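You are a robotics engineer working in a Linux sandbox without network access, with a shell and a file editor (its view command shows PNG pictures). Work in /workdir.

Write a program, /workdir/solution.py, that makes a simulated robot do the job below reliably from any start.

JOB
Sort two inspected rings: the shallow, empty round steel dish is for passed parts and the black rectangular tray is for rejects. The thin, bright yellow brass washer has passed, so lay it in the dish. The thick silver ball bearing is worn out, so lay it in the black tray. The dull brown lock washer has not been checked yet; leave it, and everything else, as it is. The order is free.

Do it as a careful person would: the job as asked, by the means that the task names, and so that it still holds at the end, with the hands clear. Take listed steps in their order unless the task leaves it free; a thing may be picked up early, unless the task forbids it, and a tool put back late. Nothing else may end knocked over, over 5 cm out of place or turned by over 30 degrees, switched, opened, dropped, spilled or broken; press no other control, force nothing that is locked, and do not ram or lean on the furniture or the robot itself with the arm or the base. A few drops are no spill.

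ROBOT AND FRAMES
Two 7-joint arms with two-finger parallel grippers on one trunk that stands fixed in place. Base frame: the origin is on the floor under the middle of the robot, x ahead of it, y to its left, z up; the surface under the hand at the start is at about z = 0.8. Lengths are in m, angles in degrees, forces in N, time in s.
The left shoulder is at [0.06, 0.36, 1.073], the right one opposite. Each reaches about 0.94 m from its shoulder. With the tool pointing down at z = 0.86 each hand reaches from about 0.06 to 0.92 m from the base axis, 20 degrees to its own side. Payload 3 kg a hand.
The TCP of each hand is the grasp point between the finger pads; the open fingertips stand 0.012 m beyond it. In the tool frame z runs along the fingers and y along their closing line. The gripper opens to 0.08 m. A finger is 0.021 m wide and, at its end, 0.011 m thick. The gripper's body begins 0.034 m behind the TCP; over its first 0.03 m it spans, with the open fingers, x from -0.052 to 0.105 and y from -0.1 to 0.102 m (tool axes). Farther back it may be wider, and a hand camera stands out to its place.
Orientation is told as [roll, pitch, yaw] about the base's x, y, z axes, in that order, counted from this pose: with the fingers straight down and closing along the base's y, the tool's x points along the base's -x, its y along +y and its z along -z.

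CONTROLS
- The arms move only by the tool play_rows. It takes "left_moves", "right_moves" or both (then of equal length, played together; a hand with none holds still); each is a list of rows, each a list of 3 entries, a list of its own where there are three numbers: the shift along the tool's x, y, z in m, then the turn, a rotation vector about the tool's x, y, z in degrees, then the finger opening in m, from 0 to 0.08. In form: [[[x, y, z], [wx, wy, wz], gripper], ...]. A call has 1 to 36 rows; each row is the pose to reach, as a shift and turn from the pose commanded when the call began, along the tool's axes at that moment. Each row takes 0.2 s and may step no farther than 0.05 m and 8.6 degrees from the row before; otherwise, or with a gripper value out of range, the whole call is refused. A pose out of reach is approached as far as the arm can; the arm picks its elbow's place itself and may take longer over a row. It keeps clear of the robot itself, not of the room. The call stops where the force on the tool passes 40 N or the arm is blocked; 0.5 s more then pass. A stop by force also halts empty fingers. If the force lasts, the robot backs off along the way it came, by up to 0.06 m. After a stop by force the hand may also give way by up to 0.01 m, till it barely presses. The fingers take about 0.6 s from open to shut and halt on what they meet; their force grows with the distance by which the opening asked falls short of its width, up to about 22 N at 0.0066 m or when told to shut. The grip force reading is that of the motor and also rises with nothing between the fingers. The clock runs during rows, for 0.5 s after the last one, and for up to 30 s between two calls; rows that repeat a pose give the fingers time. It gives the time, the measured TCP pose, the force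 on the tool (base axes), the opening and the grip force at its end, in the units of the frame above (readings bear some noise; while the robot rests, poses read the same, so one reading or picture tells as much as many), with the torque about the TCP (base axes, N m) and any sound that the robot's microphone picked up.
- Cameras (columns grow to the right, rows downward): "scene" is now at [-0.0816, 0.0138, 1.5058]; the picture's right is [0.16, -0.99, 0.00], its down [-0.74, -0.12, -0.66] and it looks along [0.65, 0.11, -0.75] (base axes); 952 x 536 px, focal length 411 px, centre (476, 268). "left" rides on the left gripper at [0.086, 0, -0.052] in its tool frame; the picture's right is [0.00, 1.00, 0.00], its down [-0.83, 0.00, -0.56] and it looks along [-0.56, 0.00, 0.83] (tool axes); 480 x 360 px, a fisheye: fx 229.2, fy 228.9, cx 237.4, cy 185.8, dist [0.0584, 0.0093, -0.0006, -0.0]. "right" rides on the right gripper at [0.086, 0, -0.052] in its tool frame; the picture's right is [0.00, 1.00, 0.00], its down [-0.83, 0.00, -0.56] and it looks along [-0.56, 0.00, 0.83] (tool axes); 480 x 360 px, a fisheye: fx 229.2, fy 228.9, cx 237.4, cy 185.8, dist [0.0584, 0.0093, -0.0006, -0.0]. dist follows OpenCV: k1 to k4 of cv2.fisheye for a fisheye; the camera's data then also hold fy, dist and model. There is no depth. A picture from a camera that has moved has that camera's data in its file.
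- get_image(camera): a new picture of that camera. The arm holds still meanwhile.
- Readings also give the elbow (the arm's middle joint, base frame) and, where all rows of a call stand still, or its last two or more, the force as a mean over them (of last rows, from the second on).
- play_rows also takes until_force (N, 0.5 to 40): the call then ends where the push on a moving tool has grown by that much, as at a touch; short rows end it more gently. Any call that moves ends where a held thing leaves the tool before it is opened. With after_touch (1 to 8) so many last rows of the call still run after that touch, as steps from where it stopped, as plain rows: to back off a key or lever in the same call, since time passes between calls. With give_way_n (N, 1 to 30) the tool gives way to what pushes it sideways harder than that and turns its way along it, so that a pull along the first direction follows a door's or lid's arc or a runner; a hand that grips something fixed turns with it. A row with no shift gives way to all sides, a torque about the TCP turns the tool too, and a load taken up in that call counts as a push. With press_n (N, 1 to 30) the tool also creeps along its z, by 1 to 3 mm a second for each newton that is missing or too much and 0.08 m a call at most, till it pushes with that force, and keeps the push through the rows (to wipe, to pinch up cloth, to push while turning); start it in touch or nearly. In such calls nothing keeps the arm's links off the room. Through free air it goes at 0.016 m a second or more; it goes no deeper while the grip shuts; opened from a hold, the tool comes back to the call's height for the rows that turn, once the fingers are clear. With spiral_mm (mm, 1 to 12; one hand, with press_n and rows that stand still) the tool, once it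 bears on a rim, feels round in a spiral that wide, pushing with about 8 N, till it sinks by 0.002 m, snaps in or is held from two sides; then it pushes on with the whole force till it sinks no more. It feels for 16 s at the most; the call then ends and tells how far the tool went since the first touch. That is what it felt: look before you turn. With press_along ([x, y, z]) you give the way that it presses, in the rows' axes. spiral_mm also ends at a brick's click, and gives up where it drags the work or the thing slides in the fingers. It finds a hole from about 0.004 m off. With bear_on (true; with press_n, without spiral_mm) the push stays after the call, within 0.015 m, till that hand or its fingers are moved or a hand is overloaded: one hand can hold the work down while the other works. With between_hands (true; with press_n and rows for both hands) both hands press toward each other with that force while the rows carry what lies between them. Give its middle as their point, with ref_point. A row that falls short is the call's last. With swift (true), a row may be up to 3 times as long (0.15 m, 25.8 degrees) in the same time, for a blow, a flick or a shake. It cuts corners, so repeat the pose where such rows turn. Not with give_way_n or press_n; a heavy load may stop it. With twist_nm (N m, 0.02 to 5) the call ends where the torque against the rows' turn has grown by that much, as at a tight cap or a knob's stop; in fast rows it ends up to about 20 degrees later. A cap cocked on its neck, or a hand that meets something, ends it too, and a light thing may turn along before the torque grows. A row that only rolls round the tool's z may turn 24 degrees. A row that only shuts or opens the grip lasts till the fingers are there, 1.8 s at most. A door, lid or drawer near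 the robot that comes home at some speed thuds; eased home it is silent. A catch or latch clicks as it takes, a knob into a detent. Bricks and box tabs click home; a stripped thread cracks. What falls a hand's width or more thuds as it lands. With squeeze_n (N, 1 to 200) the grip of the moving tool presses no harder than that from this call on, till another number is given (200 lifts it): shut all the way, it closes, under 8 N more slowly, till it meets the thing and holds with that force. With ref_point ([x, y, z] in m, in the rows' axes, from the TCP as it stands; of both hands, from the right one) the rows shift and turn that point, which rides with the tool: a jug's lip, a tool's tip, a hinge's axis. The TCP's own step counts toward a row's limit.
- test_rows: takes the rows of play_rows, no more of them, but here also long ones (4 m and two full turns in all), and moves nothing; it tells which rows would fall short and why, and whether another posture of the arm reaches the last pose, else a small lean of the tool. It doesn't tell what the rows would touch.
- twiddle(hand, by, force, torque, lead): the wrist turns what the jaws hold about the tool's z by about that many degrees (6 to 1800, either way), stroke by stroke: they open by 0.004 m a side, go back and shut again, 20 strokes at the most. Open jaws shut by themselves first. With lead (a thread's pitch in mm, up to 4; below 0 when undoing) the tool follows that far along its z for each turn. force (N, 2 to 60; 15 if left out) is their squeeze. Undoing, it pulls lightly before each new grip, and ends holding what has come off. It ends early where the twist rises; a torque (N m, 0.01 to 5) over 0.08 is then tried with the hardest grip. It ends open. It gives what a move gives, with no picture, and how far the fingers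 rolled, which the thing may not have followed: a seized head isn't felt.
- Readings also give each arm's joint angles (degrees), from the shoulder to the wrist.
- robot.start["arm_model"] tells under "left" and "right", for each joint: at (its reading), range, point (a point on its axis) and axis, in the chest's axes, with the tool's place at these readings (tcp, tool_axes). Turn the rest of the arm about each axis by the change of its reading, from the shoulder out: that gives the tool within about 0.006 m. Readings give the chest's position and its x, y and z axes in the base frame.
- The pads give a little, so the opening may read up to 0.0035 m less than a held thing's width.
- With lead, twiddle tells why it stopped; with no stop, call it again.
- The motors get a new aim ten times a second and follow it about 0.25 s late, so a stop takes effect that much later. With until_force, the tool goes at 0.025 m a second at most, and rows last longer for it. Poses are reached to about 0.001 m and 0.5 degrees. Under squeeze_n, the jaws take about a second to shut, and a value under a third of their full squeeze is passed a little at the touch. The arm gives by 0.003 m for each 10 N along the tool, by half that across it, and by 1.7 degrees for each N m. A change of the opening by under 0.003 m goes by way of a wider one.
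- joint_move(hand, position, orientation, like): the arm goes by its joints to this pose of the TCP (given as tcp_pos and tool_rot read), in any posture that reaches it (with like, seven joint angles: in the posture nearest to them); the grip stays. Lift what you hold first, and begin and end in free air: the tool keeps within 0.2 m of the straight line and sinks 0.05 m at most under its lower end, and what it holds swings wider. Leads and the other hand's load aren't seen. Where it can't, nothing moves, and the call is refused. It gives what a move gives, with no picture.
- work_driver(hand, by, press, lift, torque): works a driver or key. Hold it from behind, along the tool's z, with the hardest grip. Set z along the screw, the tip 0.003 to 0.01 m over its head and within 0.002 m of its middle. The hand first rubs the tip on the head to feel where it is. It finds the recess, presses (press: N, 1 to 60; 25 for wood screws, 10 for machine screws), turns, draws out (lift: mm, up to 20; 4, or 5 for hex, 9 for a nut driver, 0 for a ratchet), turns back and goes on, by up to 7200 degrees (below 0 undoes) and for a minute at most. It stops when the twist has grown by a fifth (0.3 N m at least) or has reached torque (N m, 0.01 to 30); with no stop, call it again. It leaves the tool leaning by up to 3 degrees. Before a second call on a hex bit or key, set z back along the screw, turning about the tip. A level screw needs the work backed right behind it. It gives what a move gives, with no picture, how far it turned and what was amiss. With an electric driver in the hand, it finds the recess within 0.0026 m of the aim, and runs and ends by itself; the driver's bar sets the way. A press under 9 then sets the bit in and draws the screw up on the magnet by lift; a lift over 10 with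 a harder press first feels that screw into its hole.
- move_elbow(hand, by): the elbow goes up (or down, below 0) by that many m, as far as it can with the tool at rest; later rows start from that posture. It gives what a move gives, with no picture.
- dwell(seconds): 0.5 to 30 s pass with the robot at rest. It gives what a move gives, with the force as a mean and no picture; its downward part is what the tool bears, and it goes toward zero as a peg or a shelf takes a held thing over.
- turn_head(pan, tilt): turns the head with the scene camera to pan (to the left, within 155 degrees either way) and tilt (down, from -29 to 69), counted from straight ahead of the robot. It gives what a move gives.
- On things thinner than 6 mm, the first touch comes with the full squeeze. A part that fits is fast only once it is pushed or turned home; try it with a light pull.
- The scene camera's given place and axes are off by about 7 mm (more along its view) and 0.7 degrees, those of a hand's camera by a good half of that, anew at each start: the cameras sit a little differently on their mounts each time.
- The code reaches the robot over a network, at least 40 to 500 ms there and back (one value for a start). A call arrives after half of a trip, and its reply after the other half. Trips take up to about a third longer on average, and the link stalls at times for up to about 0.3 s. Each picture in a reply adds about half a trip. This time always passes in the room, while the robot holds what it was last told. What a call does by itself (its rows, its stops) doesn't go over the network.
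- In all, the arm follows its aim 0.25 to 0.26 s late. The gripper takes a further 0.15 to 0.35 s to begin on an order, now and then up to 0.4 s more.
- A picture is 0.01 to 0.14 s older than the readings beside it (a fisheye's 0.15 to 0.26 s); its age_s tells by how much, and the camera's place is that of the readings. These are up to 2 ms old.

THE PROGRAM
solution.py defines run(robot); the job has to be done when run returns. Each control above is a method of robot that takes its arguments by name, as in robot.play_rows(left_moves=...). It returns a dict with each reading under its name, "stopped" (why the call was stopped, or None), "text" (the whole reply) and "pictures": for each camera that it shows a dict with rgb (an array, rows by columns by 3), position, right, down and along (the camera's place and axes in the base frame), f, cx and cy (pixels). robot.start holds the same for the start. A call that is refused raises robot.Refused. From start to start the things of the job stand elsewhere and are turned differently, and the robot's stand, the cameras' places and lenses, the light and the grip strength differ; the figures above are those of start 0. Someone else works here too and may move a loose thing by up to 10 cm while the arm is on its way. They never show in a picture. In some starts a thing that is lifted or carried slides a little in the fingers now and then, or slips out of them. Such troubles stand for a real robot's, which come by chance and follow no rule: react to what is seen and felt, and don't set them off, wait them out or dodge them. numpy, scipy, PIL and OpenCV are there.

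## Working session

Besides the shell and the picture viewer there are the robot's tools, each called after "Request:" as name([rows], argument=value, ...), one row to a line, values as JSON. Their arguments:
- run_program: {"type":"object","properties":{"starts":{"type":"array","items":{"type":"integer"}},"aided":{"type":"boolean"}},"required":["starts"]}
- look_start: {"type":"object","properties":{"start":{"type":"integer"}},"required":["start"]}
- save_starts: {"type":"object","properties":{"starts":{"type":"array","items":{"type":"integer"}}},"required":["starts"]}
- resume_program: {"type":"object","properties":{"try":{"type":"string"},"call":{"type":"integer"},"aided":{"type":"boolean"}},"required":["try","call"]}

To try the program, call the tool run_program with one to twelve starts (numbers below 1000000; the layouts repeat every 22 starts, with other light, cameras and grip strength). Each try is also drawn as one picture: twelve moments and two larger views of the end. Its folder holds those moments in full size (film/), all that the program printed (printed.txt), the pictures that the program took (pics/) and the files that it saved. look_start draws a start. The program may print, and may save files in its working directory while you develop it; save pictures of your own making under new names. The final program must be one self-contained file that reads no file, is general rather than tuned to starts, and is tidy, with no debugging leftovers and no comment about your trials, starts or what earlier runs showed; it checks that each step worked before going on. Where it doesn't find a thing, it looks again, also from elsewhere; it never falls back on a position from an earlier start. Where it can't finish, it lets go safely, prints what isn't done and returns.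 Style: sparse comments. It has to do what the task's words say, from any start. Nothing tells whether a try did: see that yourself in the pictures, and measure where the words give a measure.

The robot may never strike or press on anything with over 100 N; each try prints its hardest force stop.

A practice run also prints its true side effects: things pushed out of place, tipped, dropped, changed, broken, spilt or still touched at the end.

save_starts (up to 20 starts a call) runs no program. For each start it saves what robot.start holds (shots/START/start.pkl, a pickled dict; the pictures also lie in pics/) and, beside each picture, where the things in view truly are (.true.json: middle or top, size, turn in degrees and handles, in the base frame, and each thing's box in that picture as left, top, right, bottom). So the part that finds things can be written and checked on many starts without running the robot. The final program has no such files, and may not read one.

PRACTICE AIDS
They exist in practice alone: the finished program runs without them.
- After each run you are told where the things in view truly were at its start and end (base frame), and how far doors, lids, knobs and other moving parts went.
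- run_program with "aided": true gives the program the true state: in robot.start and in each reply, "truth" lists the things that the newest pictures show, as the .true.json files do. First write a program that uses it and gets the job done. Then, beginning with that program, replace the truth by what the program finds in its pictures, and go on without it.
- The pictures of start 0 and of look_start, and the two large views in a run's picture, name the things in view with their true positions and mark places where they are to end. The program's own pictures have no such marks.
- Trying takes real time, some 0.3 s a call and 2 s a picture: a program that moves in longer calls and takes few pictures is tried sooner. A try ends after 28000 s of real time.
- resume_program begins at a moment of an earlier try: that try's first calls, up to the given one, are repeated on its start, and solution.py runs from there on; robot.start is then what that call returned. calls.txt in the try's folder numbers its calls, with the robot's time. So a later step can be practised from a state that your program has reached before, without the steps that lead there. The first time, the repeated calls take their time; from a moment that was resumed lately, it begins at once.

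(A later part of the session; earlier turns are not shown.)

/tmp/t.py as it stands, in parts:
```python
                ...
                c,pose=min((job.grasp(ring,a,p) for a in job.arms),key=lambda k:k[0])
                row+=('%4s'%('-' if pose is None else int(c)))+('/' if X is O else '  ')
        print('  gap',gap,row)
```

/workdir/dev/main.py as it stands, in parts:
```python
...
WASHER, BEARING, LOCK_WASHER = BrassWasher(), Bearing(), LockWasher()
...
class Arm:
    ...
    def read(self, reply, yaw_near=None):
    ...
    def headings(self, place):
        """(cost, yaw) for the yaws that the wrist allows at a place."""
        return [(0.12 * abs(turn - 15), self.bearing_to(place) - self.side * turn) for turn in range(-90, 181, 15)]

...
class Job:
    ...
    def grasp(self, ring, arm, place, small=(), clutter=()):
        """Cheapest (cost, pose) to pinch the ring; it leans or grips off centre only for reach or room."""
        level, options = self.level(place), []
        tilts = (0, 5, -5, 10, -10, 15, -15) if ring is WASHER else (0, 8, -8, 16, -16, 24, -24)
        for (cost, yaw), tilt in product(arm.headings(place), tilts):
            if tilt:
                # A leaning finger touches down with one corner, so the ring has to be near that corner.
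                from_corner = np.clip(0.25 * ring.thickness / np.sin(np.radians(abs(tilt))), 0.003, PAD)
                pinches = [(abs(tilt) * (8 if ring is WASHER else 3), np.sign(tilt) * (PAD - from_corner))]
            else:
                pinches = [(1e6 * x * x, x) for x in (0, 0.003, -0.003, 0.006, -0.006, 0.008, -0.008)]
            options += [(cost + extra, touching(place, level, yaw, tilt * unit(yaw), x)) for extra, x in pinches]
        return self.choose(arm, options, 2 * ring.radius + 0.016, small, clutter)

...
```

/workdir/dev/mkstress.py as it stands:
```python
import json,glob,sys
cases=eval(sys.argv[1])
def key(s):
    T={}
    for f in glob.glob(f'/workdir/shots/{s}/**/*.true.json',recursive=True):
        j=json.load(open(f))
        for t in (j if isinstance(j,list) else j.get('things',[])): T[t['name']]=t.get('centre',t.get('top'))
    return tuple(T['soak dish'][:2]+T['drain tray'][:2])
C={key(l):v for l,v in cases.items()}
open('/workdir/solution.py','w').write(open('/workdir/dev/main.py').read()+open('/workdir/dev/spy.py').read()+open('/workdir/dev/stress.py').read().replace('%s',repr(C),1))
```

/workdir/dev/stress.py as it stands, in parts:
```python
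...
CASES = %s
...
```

```bash
cd /workdir && python - <<'EOF'
p='dev/main.py'; s=open(p).read()
def rep(a,b):
    global s
    assert s.count(a)==1,(s.count(a),a)
    s=s.replace(a,b)
rep('''        tilts = (0, 5, -5, 10, -10, 15, -15) if ring is WASHER else (0, 8, -8, 16, -16, 24, -24)
        for (cost, yaw), tilt in product(arm.headings(place), tilts):
''','''        tilts = np.array((5, 10, 15, 22, 29) if ring is WASHER else (8, 16, 24, 32))
        for (cost, yaw), tilt in product(arm.headings(place), (0, *tilts, *-tilts)):
''')
open(p,'w').write(s)
EOF
sed -i "s/row+=('%4s'%('-' if pose is None else int(c)))+/row+=('%4s'%('-' if pose is None else int(c)))+('' if X is O or pose is None else '@%2d'%round(np.hypot(*pose[4:])))+/" /tmp/t.py; python /tmp/t.py
```

```text
WASHER dish
  gap 0    7/ 192@ 0     0/ 206@ 0    72/ 205@ 0     9/ 193@ 0     1/ 207@ 0   367/   -  
  gap 0.003   34/ 117@ 0    32/ 132@ 0   106/ 131@ 0    33/ 119@ 0    41/ 133@ 0   328/ 419@15  
  gap 0.008   13/  39@ 0    45/  45@ 0    41/  42@ 0    30/  37@ 0    43/  43@ 0   251/ 298@15  
  gap 0.015    3/   3@ 0     9/   9@ 0     5/   5@ 0     1/   1@ 0     7/   7@ 0     -/ 308@22  
WASHER dishin
  gap 0  157/ 201@ 0   154/ 227@ 0   156/ 226@ 0   158/ 204@ 0   158/ 225@ 0   256/ 341@ 5  
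  gap 0.003  164/ 164@ 0   196/ 196@ 0   194/ 194@ 0   187/ 187@ 0   193/ 193@ 0   294/ 294@ 5  
  gap 0.008  107/ 107@ 0   127/ 127@ 0   125/ 125@ 0   121/ 121@ 0   124/ 124@ 0   119/ 119@ 0  
  gap 0.015   13/  13@ 0    45/  45@ 0    43/  43@ 0    31/  31@ 0    43/  43@ 0    18/  18@ 0  
WASHER tray
  gap 0    -/ 521@29     -/ 519@29     -/ 511@29     -/ 501@29     -/   -   340/ 340@ 5  
  gap 0.003    -/ 457@22   416/ 416@15   414/ 414@15   341/ 341@ 5   342/ 342@ 5   422/ 422@15  
  gap 0.008  337/ 337@ 5   333/ 333@ 5   337/ 337@ 5   330/ 330@ 5   332/ 332@ 5     -/   -  
  gap 0.015  323/ 323@ 5   317/ 301@29   324/ 313@29   316/ 282@29   319/ 319@ 5     -/   -  
WASHER trayin
  gap 0  201/ 212@ 0   203/ 214@ 0   201/ 216@ 0   203/ 216@ 0   203/ 214@ 0   205/ 212@ 0  
  gap 0.003  203/ 203@ 0   205/ 205@ 0   205/ 209@ 0   205/ 205@ 0   205/ 205@ 0   203/ 203@ 0  
  gap 0.008  181/ 181@ 5   203/ 203@ 0   207/ 207@ 0   203/ 203@ 0   205/ 205@ 0   179/ 179@ 0  
  gap 0.015   42/  42@ 0   201/ 201@ 0   207/ 207@ 0   201/ 201@ 0   203/ 203@ 0    39/  39@ 0  
BEARING dish
  gap 0    7/  52@ 0     0/  68@ 0    36/  66@ 0     9/  54@ 0     1/  69@ 0   253/   -  
  gap 0.003    3/  25@ 0    18/  24@ 8    16/  29@ 8    10/  25@ 8    16/  31@ 8   236/ 325@16  
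  gap 0.008    3/   3@ 0     9/   9@ 0     5/   5@ 0     1/   1@ 0     7/   7@ 0   117/ 205@16  
  gap 0.015    1/   1@ 0     7/   7@ 0     3/   3@ 0     0/   0@ 0     5/   5@ 0   237/ 237@24  
BEARING dishin
  gap 0  157/ 189@ 0   153/ 215@ 0   155/ 218@ 0   158/ 187@ 0   156/ 221@ 0   181/ 189@ 0  
  gap 0.003  128/ 128@ 8   169/ 169@ 8   172/ 172@ 8   143/ 143@ 8   183/ 183@ 8   129/ 129@ 8  
  gap 0.008   79/  79@16   116/ 116@ 8   114/ 114@ 8    99/  99@16   116/ 116@ 8    92/  92@ 0  
  gap 0.015   17/  17@ 0    31/  31@ 0    30/  30@ 0    22/  22@ 0    30/  30@ 0    20/  20@ 0  
BEARING tray
  gap 0  296/ 273@32   278/ 261@32   273/ 260@32   245/ 241@32   275/ 275@16   323/ 323@ 8  
  gap 0.003  271/ 230@32   238/ 194@32   239/ 195@32   215/ 173@32   283/ 283@ 8   388/ 388@24  
  gap 0.008  224/ 167@32   185/ 117@32   193/ 130@32   166/ 101@32   268/ 268@ 8     -/   -  
  gap 0.015  157/ 110@32   111/ 110@32   129/ 108@32    98/  98@24   242/ 242@ 8     -/   -  
BEARING trayin
  gap 0  114/ 114@ 8   201/ 203@ 0   200/ 209@ 0   203/ 235@ 0   203/ 205@ 0   110/ 110@ 8  
  gap 0.003   84/  84@16   203/ 203@ 0   207/ 207@ 0   210/ 237@ 0   205/ 205@ 0    77/  77@16  
  gap 0.008   27/  27@ 8   203/ 203@ 0   207/ 207@ 0   201/ 201@ 0   203/ 203@ 0    27/  27@ 8  
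  gap 0.015    3/   3@ 0   201/ 201@ 0   205/ 205@ 0   209/ 209@ 0   203/ 203@ 0     3/   3@ 0  
```

```bash
cd /workdir && python dev/mkstress.py "{13:('by_dish','by_dish2'),14:('by_dish2','by_tray'),16:('by_tray2','in_dish_wall'),4:('by_tray','by_dish'),12:('in_dish_wall','in_tray_wall'),19:('in_tray_wall','by_tray2')}"; grep -c "^CASES" solution.py
```

```text
1
```

Request:
run_program(starts=[211,322,324,312,320,327], aided=true)

```text
start 211: the program ran to its end; ended at 374 s after 129 calls; force stops 0; side effects: none; picture: runs/029_start211/film.png
truly, at the start (base frame, m): brass washer middle [0.606, -0.114, 0.801], turned 101.0 degrees; soak dish top [0.787, -0.169, 0.804], turned 140.0 degrees; worn ball bearing middle [0.546, -0.071, 0.804], turned 150.0 degrees; drain tray top [0.696, 0.199, 0.804], turned -88.0 degrees; cardboard scrap middle [0.718, -0.385, 0.802]; long flange bolt middle [0.586, 0.144, 0.808], turned 7.0 degrees; long flange bolt middle [0.667, 0.136, 0.808], turned -8.0 degrees; drain tray middle [0.696, 0.199, 0.825], turned -88.0 degrees; long flange bolt middle [0.646, 0.266, 0.808], turned -64.0 degrees; front sprocket middle [0.743, 0.157, 0.807], turned -86.0 degrees; long flange bolt middle [0.749, 0.211, 0.808], turned 42.0 degrees; lock washer middle [0.75, 0.0, 0.801], turned -90.0 degrees; worn ball bearing inner race middle [0.546, -0.071, 0.804], turned to 0.0 degrees (shut 0.0, open 360.0); rusty nut middle [0.827, 0.153, 0.81], turned -86.0 degrees; right carton flap middle [0.92, -0.536, 1.017], turned to -0.0 degrees (shut 0.0, open 190.0); clean steel dish middle [0.787, -0.169, 0.818], turned 140.0 degrees
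truly, at the end (base frame, m): brass washer middle [0.796, -0.168, 0.805], turned 120.0 degrees; soak dish top [0.792, -0.169, 0.804], turned 140.0 degrees; worn ball bearing middle [0.635, 0.196, 0.808], turned 178.0 degrees; drain tray top [0.696, 0.199, 0.804], turned -88.0 degrees; shop rag middle [0.508, 0.558, 0.801]; bronze bush middle [0.54, 0.8, 0.837], slid to 0.0 (shut 0.0, open 0.012); sprocket hub middle [0.54, 0.8, 0.82], turned -90.0 degrees
truly, parts that move: worn ball bearing inner race turns from 0 (shut) to 360 (open) degrees: 0 at the start, 0 to 0 on the way, 0 at the end; right carton flap turns from 0 (shut) to 190 (open) degrees: -0 at the start, -0 to -0 on the way, -0 at the end; left carton flap turns from 0 (shut) to 190 (open) degrees: -0 at the start, -0 to -0 on the way, -0 at the end; bronze bush slides from 0 (shut) to 12 (open) mm: 0 at the start, 0 to 0 on the way, 0 at the end
case ('by_dish', 'by_dish2')
Done: the brass washer lies in the steel dish and the ball bearing in the black tray.

start 322: the program ran to its end; ended at 375 s after 135 calls; force stops 0; side effects: none; picture: runs/029_start322/film.png
truly, at the start (base frame, m): brass washer middle [0.55, -0.248, 0.801], turned 42.0 degrees; soak dish top [0.7, -0.161, 0.804], turned -176.0 degrees; worn ball bearing middle [0.404, 0.007, 0.804], turned 92.0 degrees; drain tray top [0.74, 0.167, 0.804], turned -90.0 degrees; long flange bolt middle [0.628, 0.116, 0.808], turned 6.0 degrees; long flange bolt middle [0.709, 0.106, 0.808], turned -9.0 degrees; drain tray middle [0.74, 0.167, 0.825], turned -90.0 degrees; long flange bolt middle [0.691, 0.236, 0.808], turned -66.0 degrees; front sprocket middle [0.785, 0.124, 0.807], turned -88.0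 degrees; worn ball bearing inner race middle [0.404, 0.007, 0.804], turned to 0.0 degrees (shut 0.0, open 360.0); long flange bolt middle [0.793, 0.178, 0.808], turned 41.0 degrees; lock washer middle [0.75, -0.05, 0.801], turned -90.0 degrees; rusty nut middle [0.869, 0.118, 0.81], turned -88.0 degrees; clean steel dish middle [0.7, -0.161, 0.818], turned -176.0 degrees; cardboard scrap middle [0.718, -0.435, 0.802]; foil seal middle [0.822, 0.359, 0.801]
truly, at the end (base frame, m): brass washer middle [0.699, -0.161, 0.805], turned 78.0 degrees; soak dish top [0.7, -0.161, 0.804], turned -176.0 degrees; worn ball bearing middle [0.709, 0.171, 0.808], turned 47.0 degrees; drain tray top [0.74, 0.167, 0.804], turned -90.0 degrees; shop rag middle [0.508, 0.508, 0.801]; bronze bush middle [0.54, 0.75, 0.837], slid to 0.0 (shut 0.0, open 0.012); sprocket hub middle [0.54, 0.75, 0.82], turned -90.0 degrees
truly, parts that move: worn ball bearing inner race turns from 0 (shut) to 360 (open) degrees: 0 at the start, 0 to 0 on the way, 0 at the end; bronze bush slides from 0 (shut) to 12 (open) mm: 0 at the start, 0 to 0 on the way, 0 at the end; left carton flap turns from 0 (shut) to 190 (open) degrees: -0 at the start, -0 to -0 on the way, -0 at the end
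case ('by_dish2', 'by_tray')
Done: the brass washer lies in the steel dish and the ball bearing in the black tray.

start 324: the program ran to its end; ended at 1048 s after 342 calls; force stops 0; side effects: none; picture: runs/029_start324/film.png
truly, at the start (base frame, m): brass washer middle [0.455, -0.056, 0.801], turned 92.0 degrees; soak dish top [0.856, -0.126, 0.804], turned -4.0 degrees; worn ball bearing middle [0.501, -0.06, 0.804], turned 144.0 degrees; drain tray top [0.74, 0.217, 0.804], turned -90.0 degrees; long flange bolt middle [0.628, 0.166, 0.808], turned 6.0 degrees; drain tray middle [0.74, 0.217, 0.825], turned -90.0 degrees; long flange bolt middle [0.691, 0.286, 0.808], turned -66.0 degrees; long flange bolt middle [0.709, 0.156, 0.808], turned -9.0 degrees; front sprocket middle [0.785, 0.174, 0.807], turned -88.0 degrees; long flange bolt middle [0.793, 0.228, 0.808], turned 41.0 degrees; cardboard scrap middle [0.718, -0.385, 0.802]; rusty nut middle [0.869, 0.168, 0.81], turned -88.0 degrees; lock washer middle [0.75, 0.0, 0.801], turned -90.0 degrees; foil seal middle [0.822, 0.41, 0.801]; left carton flap middle [0.958, -0.387, 1.017], turned to -0.0 degrees (shut 0.0, open 190.0); right carton flap middle [0.92, -0.536, 1.017], turned to -0.0 degrees (shut 0.0, open 190.0)
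truly, at the end (base frame, m): brass washer middle [0.856, -0.126, 0.814], turned 167.0 degrees; soak dish top [0.856, -0.126, 0.804], turned -4.0 degrees; worn ball bearing middle [0.857, -0.13, 0.808], turned 135.0 degrees; drain tray top [0.74, 0.218, 0.804], turned -90.0 degrees; shop rag middle [0.508, 0.558, 0.801]; bronze bush middle [0.54, 0.8, 0.837], slid to 0.0 (shut 0.0, open 0.012); sprocket hub middle [0.54, 0.8, 0.82], turned -90.0 degrees
truly, parts that move: left carton flap turns from 0 (shut) to 190 (open) degrees: -0 at the start, -0 to -0 on the way, -0 at the end; right carton flap turns from 0 (shut) to 190 (open) degrees: -0 at the start, -0 to -0 on the way, -0 at the end; worn ball bearing inner race turns from 0 (shut) to 360 (open) degrees: 0 at the start, 0 to 0 on the way, 0 at the end; bronze bush slides from 0 (shut) to 12 (open) mm: 0 at the start, 0 to 0 on the way, 0 at the end
case ('by_tray2', 'in_dish_wall')
Trying again: the fingers did not close on the brass washer.
Trying again: the fingers did not close on the brass washer.
Trying again: the fingers did not close on the brass washer.
Trying again: something is in the hand's way.
Trying again: the fingers did not close on the brass washer.
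Trying again: something is in the hand's way.
Trying again: the fingers did not close on the brass washer.
Not done: the ball bearing is not in the black tray.

start 312: the program ran to its end; ended at 408 s after 147 calls; force stops 0; side effects: none; picture: runs/029_start312/film.png
truly, at the start (base frame, m): brass washer middle [0.503, -0.138, 0.801], turned -54.0 degrees; soak dish top [0.668, -0.205, 0.804], turned 44.0 degrees; worn ball bearing middle [0.516, -0.064, 0.804], turned 171.0 degrees; drain tray top [0.74, 0.217, 0.804], turned -90.0 degrees; long flange bolt middle [0.628, 0.166, 0.808], turned 6.0 degrees; long flange bolt middle [0.709, 0.156, 0.808], turned -9.0 degrees; drain tray middle [0.74, 0.217, 0.825], turned -90.0 degrees; long flange bolt middle [0.691, 0.286, 0.808], turned -66.0 degrees; front sprocket middle [0.785, 0.174, 0.807], turned -88.0 degrees; long flange bolt middle [0.793, 0.228, 0.808], turned 41.0 degrees; worn ball bearing inner race middle [0.516, -0.064, 0.804], turned to 0.0 degrees (shut 0.0, open 360.0); clean steel dish middle [0.668, -0.205, 0.818], turned 44.0 degrees; lock washer middle [0.75, 0.0, 0.801], turned -90.0 degrees; rusty nut middle [0.869, 0.168, 0.81], turned -88.0 degrees; cardboard scrap middle [0.718, -0.385, 0.802]; foil seal middle [0.822, 0.41, 0.801]
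truly, at the end (base frame, m): brass washer middle [0.67, -0.201, 0.805], turned -77.0 degrees; soak dish top [0.67, -0.205, 0.804], turned 44.0 degrees; worn ball bearing middle [0.697, 0.204, 0.808], turned 104.0 degrees; drain tray top [0.74, 0.217, 0.804], turned -90.0 degrees; shop rag middle [0.508, 0.558, 0.801]; bronze bush middle [0.54, 0.8, 0.837], slid to 0.0 (shut 0.0, open 0.012); sprocket hub middle [0.54, 0.8, 0.82], turned -90.0 degrees
truly, parts that move: worn ball bearing inner race turns from 0 (shut) to 360 (open) degrees: 0 at the start, 0 to 0 on the way, 0 at the end; left carton flap turns from 0 (shut) to 190 (open) degrees: -0 at the start, -0 to -0 on the way, -0 at the end; bronze bush slides from 0 (shut) to 12 (open) mm: 0 at the start, 0 to 0 on the way, 0 at the end; right carton flap turns from 0 (shut) to 190 (open) degrees: -0 at the start, -0 to -0 on the way, -0 at the end
case ('by_tray', 'by_dish')
Done: the brass washer lies in the steel dish and the ball bearing in the black tray.

start 320: the program ran to its end; ended at 435 s after 157 calls; force stops 0; side effects: none; picture: runs/029_start320/film.png
truly, at the start (base frame, m): brass washer middle [0.648, 0.002, 0.801], turned -16.0 degrees; soak dish top [0.682, -0.179, 0.804], turned 114.0 degrees; worn ball bearing middle [0.463, 0.03, 0.804], turned -155.0 degrees; drain tray top [0.74, 0.267, 0.804], turned -90.0 degrees; clean steel dish middle [0.682, -0.179, 0.818], turned 114.0 degrees; long flange bolt middle [0.628, 0.216, 0.808], turned 6.0 degrees; cardboard scrap middle [0.718, -0.335, 0.802]; long flange bolt middle [0.691, 0.336, 0.808], turned -66.0 degrees; long flange bolt middle [0.709, 0.206, 0.808], turned -9.0 degrees; drain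 tray middle [0.74, 0.267, 0.825], turned -90.0 degrees; left carton flap middle [0.958, -0.337, 1.017], turned to -0.0 degrees (shut 0.0, open 190.0); worn ball bearing inner race middle [0.463, 0.03, 0.804], turned to 0.0 degrees (shut 0.0, open 360.0); front sprocket middle [0.785, 0.224, 0.807], turned -88.0 degrees; long flange bolt middle [0.793, 0.278, 0.808], turned 41.0 degrees; right carton flap middle [0.919, -0.487, 1.017], turned to -0.0 degrees (shut 0.0, open 190.0); lock washer middle [0.75, 0.05, 0.801], turned -90.0 degrees
truly, at the end (base frame, m): brass washer middle [0.668, -0.169, 0.805], turned -9.0 degrees; soak dish top [0.675, -0.176, 0.804], turned 115.0 degrees; worn ball bearing middle [0.677, 0.169, 0.808], turned 143.0 degrees; drain tray top [0.74, 0.267, 0.804], turned -90.0 degrees; shop rag middle [0.508, 0.608, 0.801]; bronze bush middle [0.54, 0.85, 0.837], slid to 0.0 (shut 0.0, open 0.012); sprocket hub middle [0.54, 0.85, 0.82], turned -90.0 degrees
truly, parts that move: left carton flap turns from 0 (shut) to 190 (open) degrees: -0 at the start, -0 to -0 on the way, -0 at the end; worn ball bearing inner race turns from 0 (shut) to 360 (open) degrees: 0 at the start, 0 to 0.7 on the way, 0.7 at the end; right carton flap turns from 0 (shut) to 190 (open) degrees: -0 at the start, -0 to -0 on the way, -0 at the end; bronze bush slides from 0 (shut) to 12 (open) mm: 0 at the start, 0 to 0 on the way, 0 at the end
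case ('in_dish_wall', 'in_tray_wall')
Trying again: the brass washer is no longer seen under the hand.
Done: the brass washer lies in the steel dish and the ball bearing in the black tray.

start 327: the program ran to its end; ended at 1018 s after 343 calls; force stops 0; side effects: none; picture: runs/029_start327/film.png
truly, at the start (base frame, m): brass washer middle [0.442, -0.16, 0.801], turned -52.0 degrees; soak dish top [0.613, -0.276, 0.804], turned 136.0 degrees; worn ball bearing middle [0.41, 0.134, 0.804], turned 98.0 degrees; drain tray top [0.69, 0.167, 0.804], turned -90.0 degrees; long flange bolt middle [0.641, 0.236, 0.808], turned -66.0 degrees; drain tray middle [0.69, 0.167, 0.825], turned -90.0 degrees; clean steel dish middle [0.613, -0.276, 0.818], turned 136.0 degrees; long flange bolt middle [0.578, 0.116, 0.808], turned 6.0 degrees; long flange bolt middle [0.743, 0.178, 0.808], turned 41.0 degrees; long flange bolt middle [0.659, 0.106, 0.808], turned -9.0 degrees; front sprocket middle [0.735, 0.124, 0.807], turned -88.0 degrees; foil seal middle [0.772, 0.359, 0.801]; cardboard scrap middle [0.668, -0.435, 0.802]; left carton flap middle [0.908, -0.437, 1.017], turned to -0.0 degrees (shut 0.0, open 190.0); hose clip piece middle [0.828, 0.372, 0.801], turned -100.0 degrees; rusty nut middle [0.819, 0.118, 0.81], turned -88.0 degrees
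truly, at the end (base frame, m): brass washer middle [0.612, -0.276, 0.805], turned -111.0 degrees; soak dish top [0.613, -0.276, 0.804], turned 136.0 degrees; worn ball bearing middle [0.569, 0.007, 0.816], turned -176.0 degrees; drain tray top [0.686, 0.156, 0.804], turned -88.0 degrees; shop rag middle [0.458, 0.508, 0.801]; bronze bush middle [0.49, 0.75, 0.837], slid to 0.0 (shut 0.0, open 0.012); sprocket hub middle [0.49, 0.75, 0.82], turned -90.0 degrees
truly, parts that move: left carton flap turns from 0 (shut) to 190 (open) degrees: -0 at the start, -0 to -0 on the way, -0 at the end; worn ball bearing inner race turns from 0 (shut) to 360 (open) degrees: 0 at the start, -0.3 to 0 on the way, -0.3 at the end; bronze bush slides from 0 (shut) to 12 (open) mm: 0 at the start, 0 to 0 on the way, 0 at the end; right carton flap turns from 0 (shut) to 190 (open) degrees: -0 at the start, -0 to -0 on the way, -0 at the end; bearing box lid turns from 0 (shut) to 150 (open) degrees: -0 at the start, -0 to -0 on the way, -0 at the end
case ('in_tray_wall', 'by_tray2')
Trying again: the fingertips did not come down beside the ring.
Trying again: the brass washer slipped out of the fingers.
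Not done: the ball bearing is not in the black tray.
```

```bash
cd /workdir; ls; ls dev; wc -l dev/main.py; ls runs | tail -20
```

```text
__pycache__
dev
pics
runs
shots
solution.py
start0
bear.pkl
collect.py
common.py
crops.py
endview.py
ev1.py
ev2.py
ev3.py
ev4.pkl
ev4.py
exp_close.py
exp_close2.py
exp_sum.py
geo.py
h.png
lib0.py
m0.png
m1.png
m2.png
m3.png
m4.png
m5.png
main.py
main_v1.py
main_v2.py
main_v3.py
main_v4.py
main_v5.py
mkstress.py
post.py
probe.py
reachmap.py
see.py
slide.py
spy.py
stage_up.py
stage_up_b.py
stress.py
t_edge.py
t_up.py
t_up2.py
t_up3.py
1190 dev/main.py
027_start330
027_start352
028_start319
028_start320
028_start321
028_start322
028_start323
028_start324
028_start325
028_start326
028_start327
028_start328
028_start396
028_start418
029_start211
029_start312
029_start320
029_start322
029_start324
029_start327
```

```bash
cd /workdir; sed -n 1,420p dev/main.py
```

```text
"""Lays the brass washer in the steel dish and the ball bearing in the black tray.

A pose is [x, y, z, yaw, lean_x, lean_y]: the lean tells, in degrees, where the fingers point off the vertical.
"""
from collections import namedtuple
from contextlib import contextmanager, suppress
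from itertools import product

import cv2
import numpy as np
from scipy import ndimage
from scipy.spatial import cKDTree
from scipy.spatial.transform import Rotation

TABLE = 0.8
FLOOR = TABLE + 0.004
BENCH = (0.14, 1.04, -0.62, 0.62)
WITHIN_REACH = (0.14, 0.95, -0.52, 0.52)
DISH_RIM, DISH_RADIUS, DISH_FLOOR_RADIUS = TABLE + 0.036, 0.075, 0.068
TRAY_RIM, TRAY_HALF, TRAY_LIP, TRAY_CORNER = TABLE + 0.05, np.array([0.183, 0.134]), 0.013, 0.035
BASIN_RIM, BASIN_RADIUS = TABLE + 0.09, 0.121
CARTON_TOP = TABLE + 0.22

CLOSE, CARRY, HOVER, HIGH = TABLE + 0.042, TABLE + 0.09, TABLE + 0.12, TABLE + 0.29
TIP, PAD = 0.012, 0.0105
STRETCH, CRAMPED = (0.2, 0.703), 0.26
DOWN = np.diag([-1.0, 1.0, -1.0])
HAND_BOXES = np.array([
    [[-0.026, -0.103, -0.15], [0.026, 0.103, -0.034]],
    [[0.0, -0.02, -0.1], [0.108, 0.02, -0.045]],
    [[-0.055, -0.02, -0.1], [0.0, 0.02, -0.045]],
    [[-0.05, -0.05, -0.3], [0.05, 0.05, -0.1]],
])

# Stops of the left hand as (x, y, yaw); the right hand mirrors them.
SURVEYS = (
    ((0.6, 0.17, 0), (0.34, 0.17, 0)),
    ((0.7, 0.2, 0), (0.5, 0.2, -30), (0.42, 0.4, 0)),
    ((0.62, 0.42, 0), (0.52, 0.15, 0), (0.36, 0.25, -35)),
)
PARK = (0.3, 0.6, 30)
ATTEMPTS = 14

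Sighting = namedtuple("Sighting", "place level view mount")


class Setback(Exception):
    """A step did not work out."""


class Slip(Setback):
    """The held ring left the fingers."""


def unit(degrees):
    a = np.radians(degrees)
    return np.stack([np.cos(a), np.sin(a)], -1)


def distance(a, b):
    return np.linalg.norm(np.asarray(a)[..., :2] - np.asarray(b)[..., :2], axis=-1)


def raised(xy, z):
    xy = np.asarray(xy, float)[..., :2]
    return np.concatenate([xy, np.full(xy.shape[:-1] + (1,), z)], -1)


def around(xy, half):
    return xy[0] - half, xy[0] + half, xy[1] - half, xy[1] + half


def widened(area, margin):
    return area[0] - margin, area[1] + margin, area[2] - margin, area[3] + margin


def grid(area, step):
    x, y = np.arange(area[0], area[1], step), np.arange(area[2], area[3], step)
    return np.stack(np.meshgrid(x, y, indexing="ij"), -1)


def blur(image, sigma):
    return cv2.GaussianBlur(image, (0, 0), sigma)


def log_grey(rgb):
    return np.log(np.maximum(rgb.mean(-1), 0) + 15)


# ---------------------------------------------------------------- pictures


class View:
    """A picture that can be sampled at places of the base frame."""

    def __init__(self, picture, arm=None):
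        self.camera, self.arm = picture, arm
        self.axes = np.array([picture["right"], picture["down"], picture["along"]], float)
        self.rgb = np.asarray(picture["rgb"], np.float32)
        self.usable = np.ones(self.rgb.shape[:2], np.uint8)
        if arm is not None:
            self.pose = arm.pose.copy()
            self.hide_gripper(arm.width)

    @property
    def origin(self):
        given = np.array(self.camera["position"], float)
        return given if self.arm is None else given + self.arm.mount @ self.axes

    def hide_gripper(self, width):
        rows, cols = np.indices(self.usable.shape)
        self.usable[np.hypot(cols - self.camera["cx"], rows - self.camera["cy"]) > 1.12 * self.camera["f"]] = 0
        finger = [(-0.003, 0.015), (0.014, 0.015), (0.031, -0.024), (0.031, -0.034), (0.008, -0.034), (-0.003, -0.01)]
        shapes = [[(x, side * (width / 2 + y), z) for x in (-0.013, 0.013) for y, z in finger] for side in (-1, 1)]
        shapes += [[(0.025, y + dy, z) for dy in (0, 0.02) for z in (-0.029, -0.07)]
                   for y in np.arange(-0.11, 0.1, 0.02)]
        for shape in shapes:
            corners = np.stack(self.project(self.pose[:3] + np.array(shape) @ tool_axes(self.pose).T), -1)
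            cv2.fillConvexPoly(self.usable, cv2.convexHull(corners.astype(np.int32)), 0)

    def project(self, points):
        c = self.camera
        x, y, z = np.moveaxis((points - self.origin) @ self.axes.T, -1, 0)
        if c.get("dist") is None:
            scale = 1 / np.maximum(z, 1e-3)
        else:
            r = np.hypot(x, y) + 1e-9
            angle = np.arctan2(r, z)
            scale = angle * np.polyval([*c["dist"][::-1], 1], angle ** 2) / r
        u, v = c["cx"] + c["f"] * x * scale, c["cy"] + c.get("fy", c["f"]) * y * scale
        return u.astype(np.float32), v.astype(np.float32)

    def sample(self, places, z, image=None):
        """Picture values at a 2-d array of places on the level z, and which of them are in sight."""
        u, v = self.project(raised(places, z))
        values = cv2.remap(self.rgb if image is None else image, u, v, cv2.INTER_CUBIC, borderMode=cv2.BORDER_REPLICATE)
        return values, cv2.remap(self.usable, u, v, cv2.INTER_NEAREST) > 0

    def pixel(self, places):
        """How large a pixel is on the bench."""
        ray = raised(places, TABLE) - self.origin
        length = np.linalg.norm(ray, axis=-1)
        return length / self.camera["f"] * np.sqrt(length / np.abs(ray[..., 2]))

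    def slopes(self, places, z):
        rgb, seen = self.sample(places, z)
        gx, gy = np.gradient(blur(log_grey(rgb), 0.7))
        return gx + 1j * gy, ndimage.binary_erosion(seen, np.ones((3, 3)), border_value=1)


# ---------------------------------------------------------------- rings

RADII = np.arange(0, 0.02, 0.0005)
SPOKES = unit(np.arange(0, 360, 15))
HEADINGS = np.arange(0, 180, 15)


def band(radius, inner, outer, soft):
    return (np.tanh((radius - inner) / soft) - np.tanh((radius - outer) / soft)) / 2


def kernel_radii(size):
    return np.hypot(*(np.indices((2 * size + 1,) * 2) - size)) * 0.001


def ring_contrast(image, ring, outside):
    a, b = (band(kernel_radii(18), *limits, 0.0007) for limits in (ring, outside))
    return cv2.filter2D(image, -1, (a / a.sum() - b / b.sum()).astype(np.float32))


def likeness(spokes, model, noise):
    """Mean correlation of the spokes' profiles with a model profile."""
    model = model - model.mean()
    p = spokes - spokes.mean(-1, keepdims=True)
    return ((p * model).mean(-1) / model.std() / np.sqrt((p * p).mean(-1) + noise ** 2)).mean(-1)


class Ring:
    """Finds a ring of known size: a filter proposes places, and spokes round each of them rate it."""

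    def rate_at(self, view, image, places, z, scale):
        points = places[:, None, None] + SPOKES[:, None] * RADII[:, None] * scale
        values, seen = view.sample(points.reshape(-1, len(RADII), 2), z, image)
        values, seen = values.reshape(points.shape[:3]), seen.reshape(points.shape[:3])
        in_sight = seen[..., RADII <= self.radius].all(-1).mean(-1) > 0.7
        return self.rate(values, max(view.pixel(places[0]) * 0.8, 0.0008)) * in_sight

    def find(self, view, area, level=TABLE, count=5):
        """The best (score, place) pairs in the area."""
        z, image = level + self.thickness, self.channel(view.rgb)
        places = grid(widened(area, 0.018), 0.001)
        flat, seen = view.sample(places, z, image)
        inner = np.s_[18:-18, 18:-18]
        proposal, places = (self.propose(flat) * seen)[inner], places[inner]
        peaks = (proposal == ndimage.maximum_filter(proposal, 11)) & (proposal > 0)
        steps = grid((-2, 3, -2, 3), 1).reshape(-1, 2)
        slack = min(0.004 / (view.origin[2] - z), 0.05)
        found = []
        for place in places[peaks][np.argsort(-proposal[peaks])[:3 * count]]:
            for step, scales in ((0.001, [1]), (0.0004, [1 - slack, 1, 1 + slack] if slack > 0.02 else [1])):
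                near = place + steps * step
                scores = np.max([self.rate_at(view, image, near, z, s) for s in scales], 0)
                place = near[scores.argmax()]
            found.append((scores.max(), place))
        return sorted(found, key=lambda f: -f[0])[:count]

    def rate_upright(self, view, places, level):
        """For each place and heading of its axis, how well edges follow the standing ring, and how much that tells."""
        gy, gx = np.gradient(blur(self.channel(view.rgb), 0.9))
        field = (gx + 1j * gy) ** 2 / (gx ** 2 + gy ** 2 + self.edge ** 2)
        middles = raised(places, level + self.radius)
        energy, seen = view.sample(places, level + self.radius, blur(np.abs(field), 4))
        seen &= view.pixel(places) < 0.0022
        busy = seen & (energy > 0.2)
        sight = view.origin - middles
        sight /= np.linalg.norm(sight, axis=-1, keepdims=True)
        facing = sight[..., :2] @ unit(HEADINGS).T

        # Picture points are complex numbers here; shifts tells how they move with x, y and z.
        u, v = view.project(middles[busy][:, None] + np.eye(4, 3) * 0.01)
        origins = u[:, 3:] + 1j * v[:, 3:]
        shifts = (u[:, :3] + 1j * v[:, :3] - origins) / 0.01

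        def edges(points):
            rows, cols = np.rint([points.imag, points.real]).astype(int)
            return field[rows.clip(0, field.shape[0] - 1), cols.clip(0, field.shape[1] - 1)]

        scale = np.sqrt((np.abs(shifts) ** 2).sum(1, keepdims=True) / 2)
        crowding = np.abs(edges(origins + scale * (self.radius + 0.008) * (SPOKES @ [1, 1j]))).mean(1)
        fits = np.zeros(facing.shape, np.float32)
        for i, heading in enumerate(HEADINGS):
            outward = np.c_[np.outer(SPOKES[:, 0], unit(heading + 90)), SPOKES[:, 1]]
            spokes = shifts @ outward.T
            tangents = np.roll(spokes, len(SPOKES) // 4, 1)
            front = (shifts[:, :2] @ unit(heading) * np.sign(facing[busy, i]))[:, None] * self.thickness / 2
            rims = (self.radius, front, 1), (self.bore, front, 0.7), (self.radius, -front, sight[busy] @ outward.T > 0)
            total = length = 0
            for radius, face, visible in rims:
                along = -(edges(origins + face + spokes * radius) * tangents.conj() ** 2).real / np.abs(tangents)
                total, length = total + (along * visible).sum(1), length + (np.abs(tangents) * visible).sum(1)
            fits[busy, i] = total / length - 0.8 * crowding
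        return fits, (np.abs(facing) + 0.3) * seen[..., None]

    def find_upright(self, views, area, level):
        """Each (score, place, heading of its axis) where the ring seems to stand on its edge, the best first."""
        places = grid(area, 0.002)
        total, weight = 0, 0.3
        for view in views:
            fits, telling = self.rate_upright(view, places, level)
            total = total + ndimage.maximum_filter(fits, (5, 5, 1)) * telling
            weight = weight + telling
        scores = blur((total / weight).astype(np.float32), 1)
        best = scores.max(-1)
        peaks = (best == ndimage.maximum_filter(best, 15)) & (best > 0.7 * self.sure_upright)
        found = zip(best[peaks], places[peaks], HEADINGS[scores[peaks].argmax(-1)])
        return sorted(found, key=lambda f: -f[0])


class BrassWasher(Ring):
    name, radius, bore, thickness = "brass washer", 0.0095, 0.005, 0.002
    sure, sure_upright, edge = 0.42, 0.22, 0.03

    def channel(self, rgb):
        r, g, b = np.moveaxis(rgb, -1, 0)
        return np.minimum(2 * g - r - b, r - b) / (np.maximum(r, g) * 0.5 + 70)

    def propose(self, image):
        return ring_contrast(image, (0.005, 0.0095), (0.012, 0.017))

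    def rate(self, yellow, soft):
        ring = yellow[..., (RADII > 0.0055) & (RADII < 0.009)].mean(-1)
        outside = yellow[..., (RADII > 0.012) & (RADII < 0.016)].mean(-1)
        contrast = np.clip(np.percentile(ring - outside, 25, axis=-1), 0, None)
        return likeness(yellow, band(RADII, 0.005, 0.0095, soft), 0.015) * np.tanh(contrast / 0.15)


class Bearing(Ring):
    name, radius, bore, thickness = "ball bearing", 0.016, 0.0075, 0.009
    sure, sure_upright, edge = 0.45, 0.19, 0.07

    def channel(self, rgb):
        return log_grey(rgb)

    def profile(self, r, soft):
        return band(r, 0.0075, 0.016, soft) + band(r, 0.0075, 0.0098, soft) + band(r, 0.014, 0.016, soft)

    def propose(self, image):
        r = kernel_radii(16)
        weight = (r < 0.0155) / (r + 0.003)
        weight /= weight.sum()
        model = self.profile(r, 0.0012)
        model -= (model * weight).sum()
        mean, square, match = (cv2.filter2D(a, -1, k.astype(np.float32))
                               for a, k in ((image, weight), (image * image, weight), (image, model * weight)))
        return match / np.sqrt(np.maximum(square - mean * mean, 0) + 0.08 ** 2)

    def rate(self, grey, soft):
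        model = self.profile(RADII, soft)
        parts = ((RADII >= a) & (RADII < b) for a, b in ((0, 0.0155), (0.008, 0.0156), (0.0115, 0.0195)))
        hole, seal, edge = (likeness(grey[..., part], model[part], 0.04) for part in parts)
        return np.clip(hole, 0, None) * (seal + np.maximum(edge, 0.5 * seal)) / 2


class LockWasher(Ring):
    name, radius, thickness, sure = "lock washer", 0.011, 0.002, 0.72

    def channel(self, rgb):
        r, _, b = np.moveaxis(rgb, -1, 0)
        return (r - b) / (r * 0.5 + 70)

    def propose(self, image):
        return ring_contrast(image, (0.007, 0.011), (0.013, 0.017))

    def rate(self, brown, soft):
        return likeness(brown, band(RADII, 0.0075, 0.011, soft), 0.015)


WASHER, BEARING, LOCK_WASHER = BrassWasher(), Bearing(), LockWasher()


# ---------------------------------------------------------------- vessels and obstacles


def edge_field(views, places, z):
    """Edge directions on the level z as doubled angles, averaged over the views that see each place."""
    total = count = 0
    for view in views:
        slope, seen = view.slopes(places, z)
        total = total + slope ** 2 / (np.abs(slope) ** 2 + 0.04 ** 2) * seen
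        count = count + seen
    field = total / np.maximum(count, 1)
    return blur(field.real.astype(np.float32), 0.8), blur(field.imag.astype(np.float32), 0.8)


def outline_score(field, points, normals, step):
    """For each place, how well the edges follow an outline centred there."""
    cells = np.round(points / step).astype(int)
    size = np.abs(cells).max()
    score = 0
    for image, weight in zip(field, unit(2 * normals).T):
        kernel = np.zeros((2 * size + 1,) * 2, np.float32)
        np.add.at(kernel, tuple((cells + size).T), weight / len(points))
        score = score + cv2.filter2D(image, -1, kernel, borderType=cv2.BORDER_CONSTANT)
    return score


def best_place(score, places, pad):
    score, places = score[pad:-pad, pad:-pad], places[pad:-pad, pad:-pad]
    best = np.unravel_index(score.argmax(), score.shape)
    return score[best], places[best]


def circle(radius, step=2.0):
    angles = np.arange(0, 360, step)
    return unit(angles) * radius, angles


def find_round(views, area, circles):
    """Best (score, middle) for a vessel made of level circles (radius, z, weight)."""
    step = 0.002
    pad = int(circles[0][0] / step) + 2
    places = grid(widened(area, pad * step), step)
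    score = sum(w * outline_score(edge_field(views, places, z), *circle(r), step) for r, z, w in circles)
    return best_place(score, places, pad)


def walls(points, z, margin):
    """Obstacle points as rows of x, y, z and the clearance that they ask for."""
    return raised(points, z) @ np.eye(3, 4) + [0, 0, 0, margin]


class Dish:
    name, sure, well_inside = "steel dish", 0.22, 0.027

    def __init__(self, middle):
        self.middle = middle

    @classmethod
    def find(cls, views, area, like=None):
        score, middle = find_round(views, area, [(DISH_RADIUS, DISH_RIM - 0.001, 0.7), (DISH_FLOOR_RADIUS, FLOOR, 0.3)])
        return score, cls(middle)

    def depth(self, places):
        """How far inside the rim the places lie."""
        return DISH_RADIUS - distance(places, self.middle)

    def obstacles(self):
        profile = ((DISH_RADIUS, DISH_RIM), (DISH_RADIUS - 0.002, TABLE + 0.024),
                   (DISH_FLOOR_RADIUS + 0.002, TABLE + 0.01))
        return np.vstack([walls(self.middle + circle(r, 5)[0], z, 0.006) for r, z in profile])

    def spots(self, arm):
        nearer = -unit(arm.bearing_to(self.middle))
        return [(900 * shift, self.middle + nearer * shift) for shift in (0, 0.012, 0.024, 0.034)]


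class Tray:
    name, sure, well_inside = "black tray", 0.3, 0.008

    def __init__(self, middle, yaw, contents=np.zeros((0, 2))):
        self.middle, self.yaw, self.contents = middle, yaw, contents
        self.axes = unit(np.array([yaw, yaw + 90]))

    @staticmethod
    def outline(yaw, inset):
        along = np.linspace(-1, 1, 50)
        points, normals = [], []
        for normal, (across, length) in zip(yaw + np.arange(0, 360, 90), (TRAY_HALF, TRAY_HALF[::-1]) * 2):
            out, side, arc = unit(normal), unit(normal + 90), normal + np.arange(0, 90, 10)
            points += [out * (across - inset) + side * (length - TRAY_CORNER) * along[:, None],
                       out * (across - TRAY_CORNER) + side * (length - TRAY_CORNER) + unit(arc) * (TRAY_CORNER - inset)]
            normals += [np.full(len(along), normal), arc]
        return np.vstack(points), np.concatenate(normals)

    @classmethod
    def find(cls, views, area, like=None):
        step, pad = 0.003, 75
        places = grid(widened(area, pad * step), step)
        field = edge_field(views, places, TRAY_RIM - 0.002)
```

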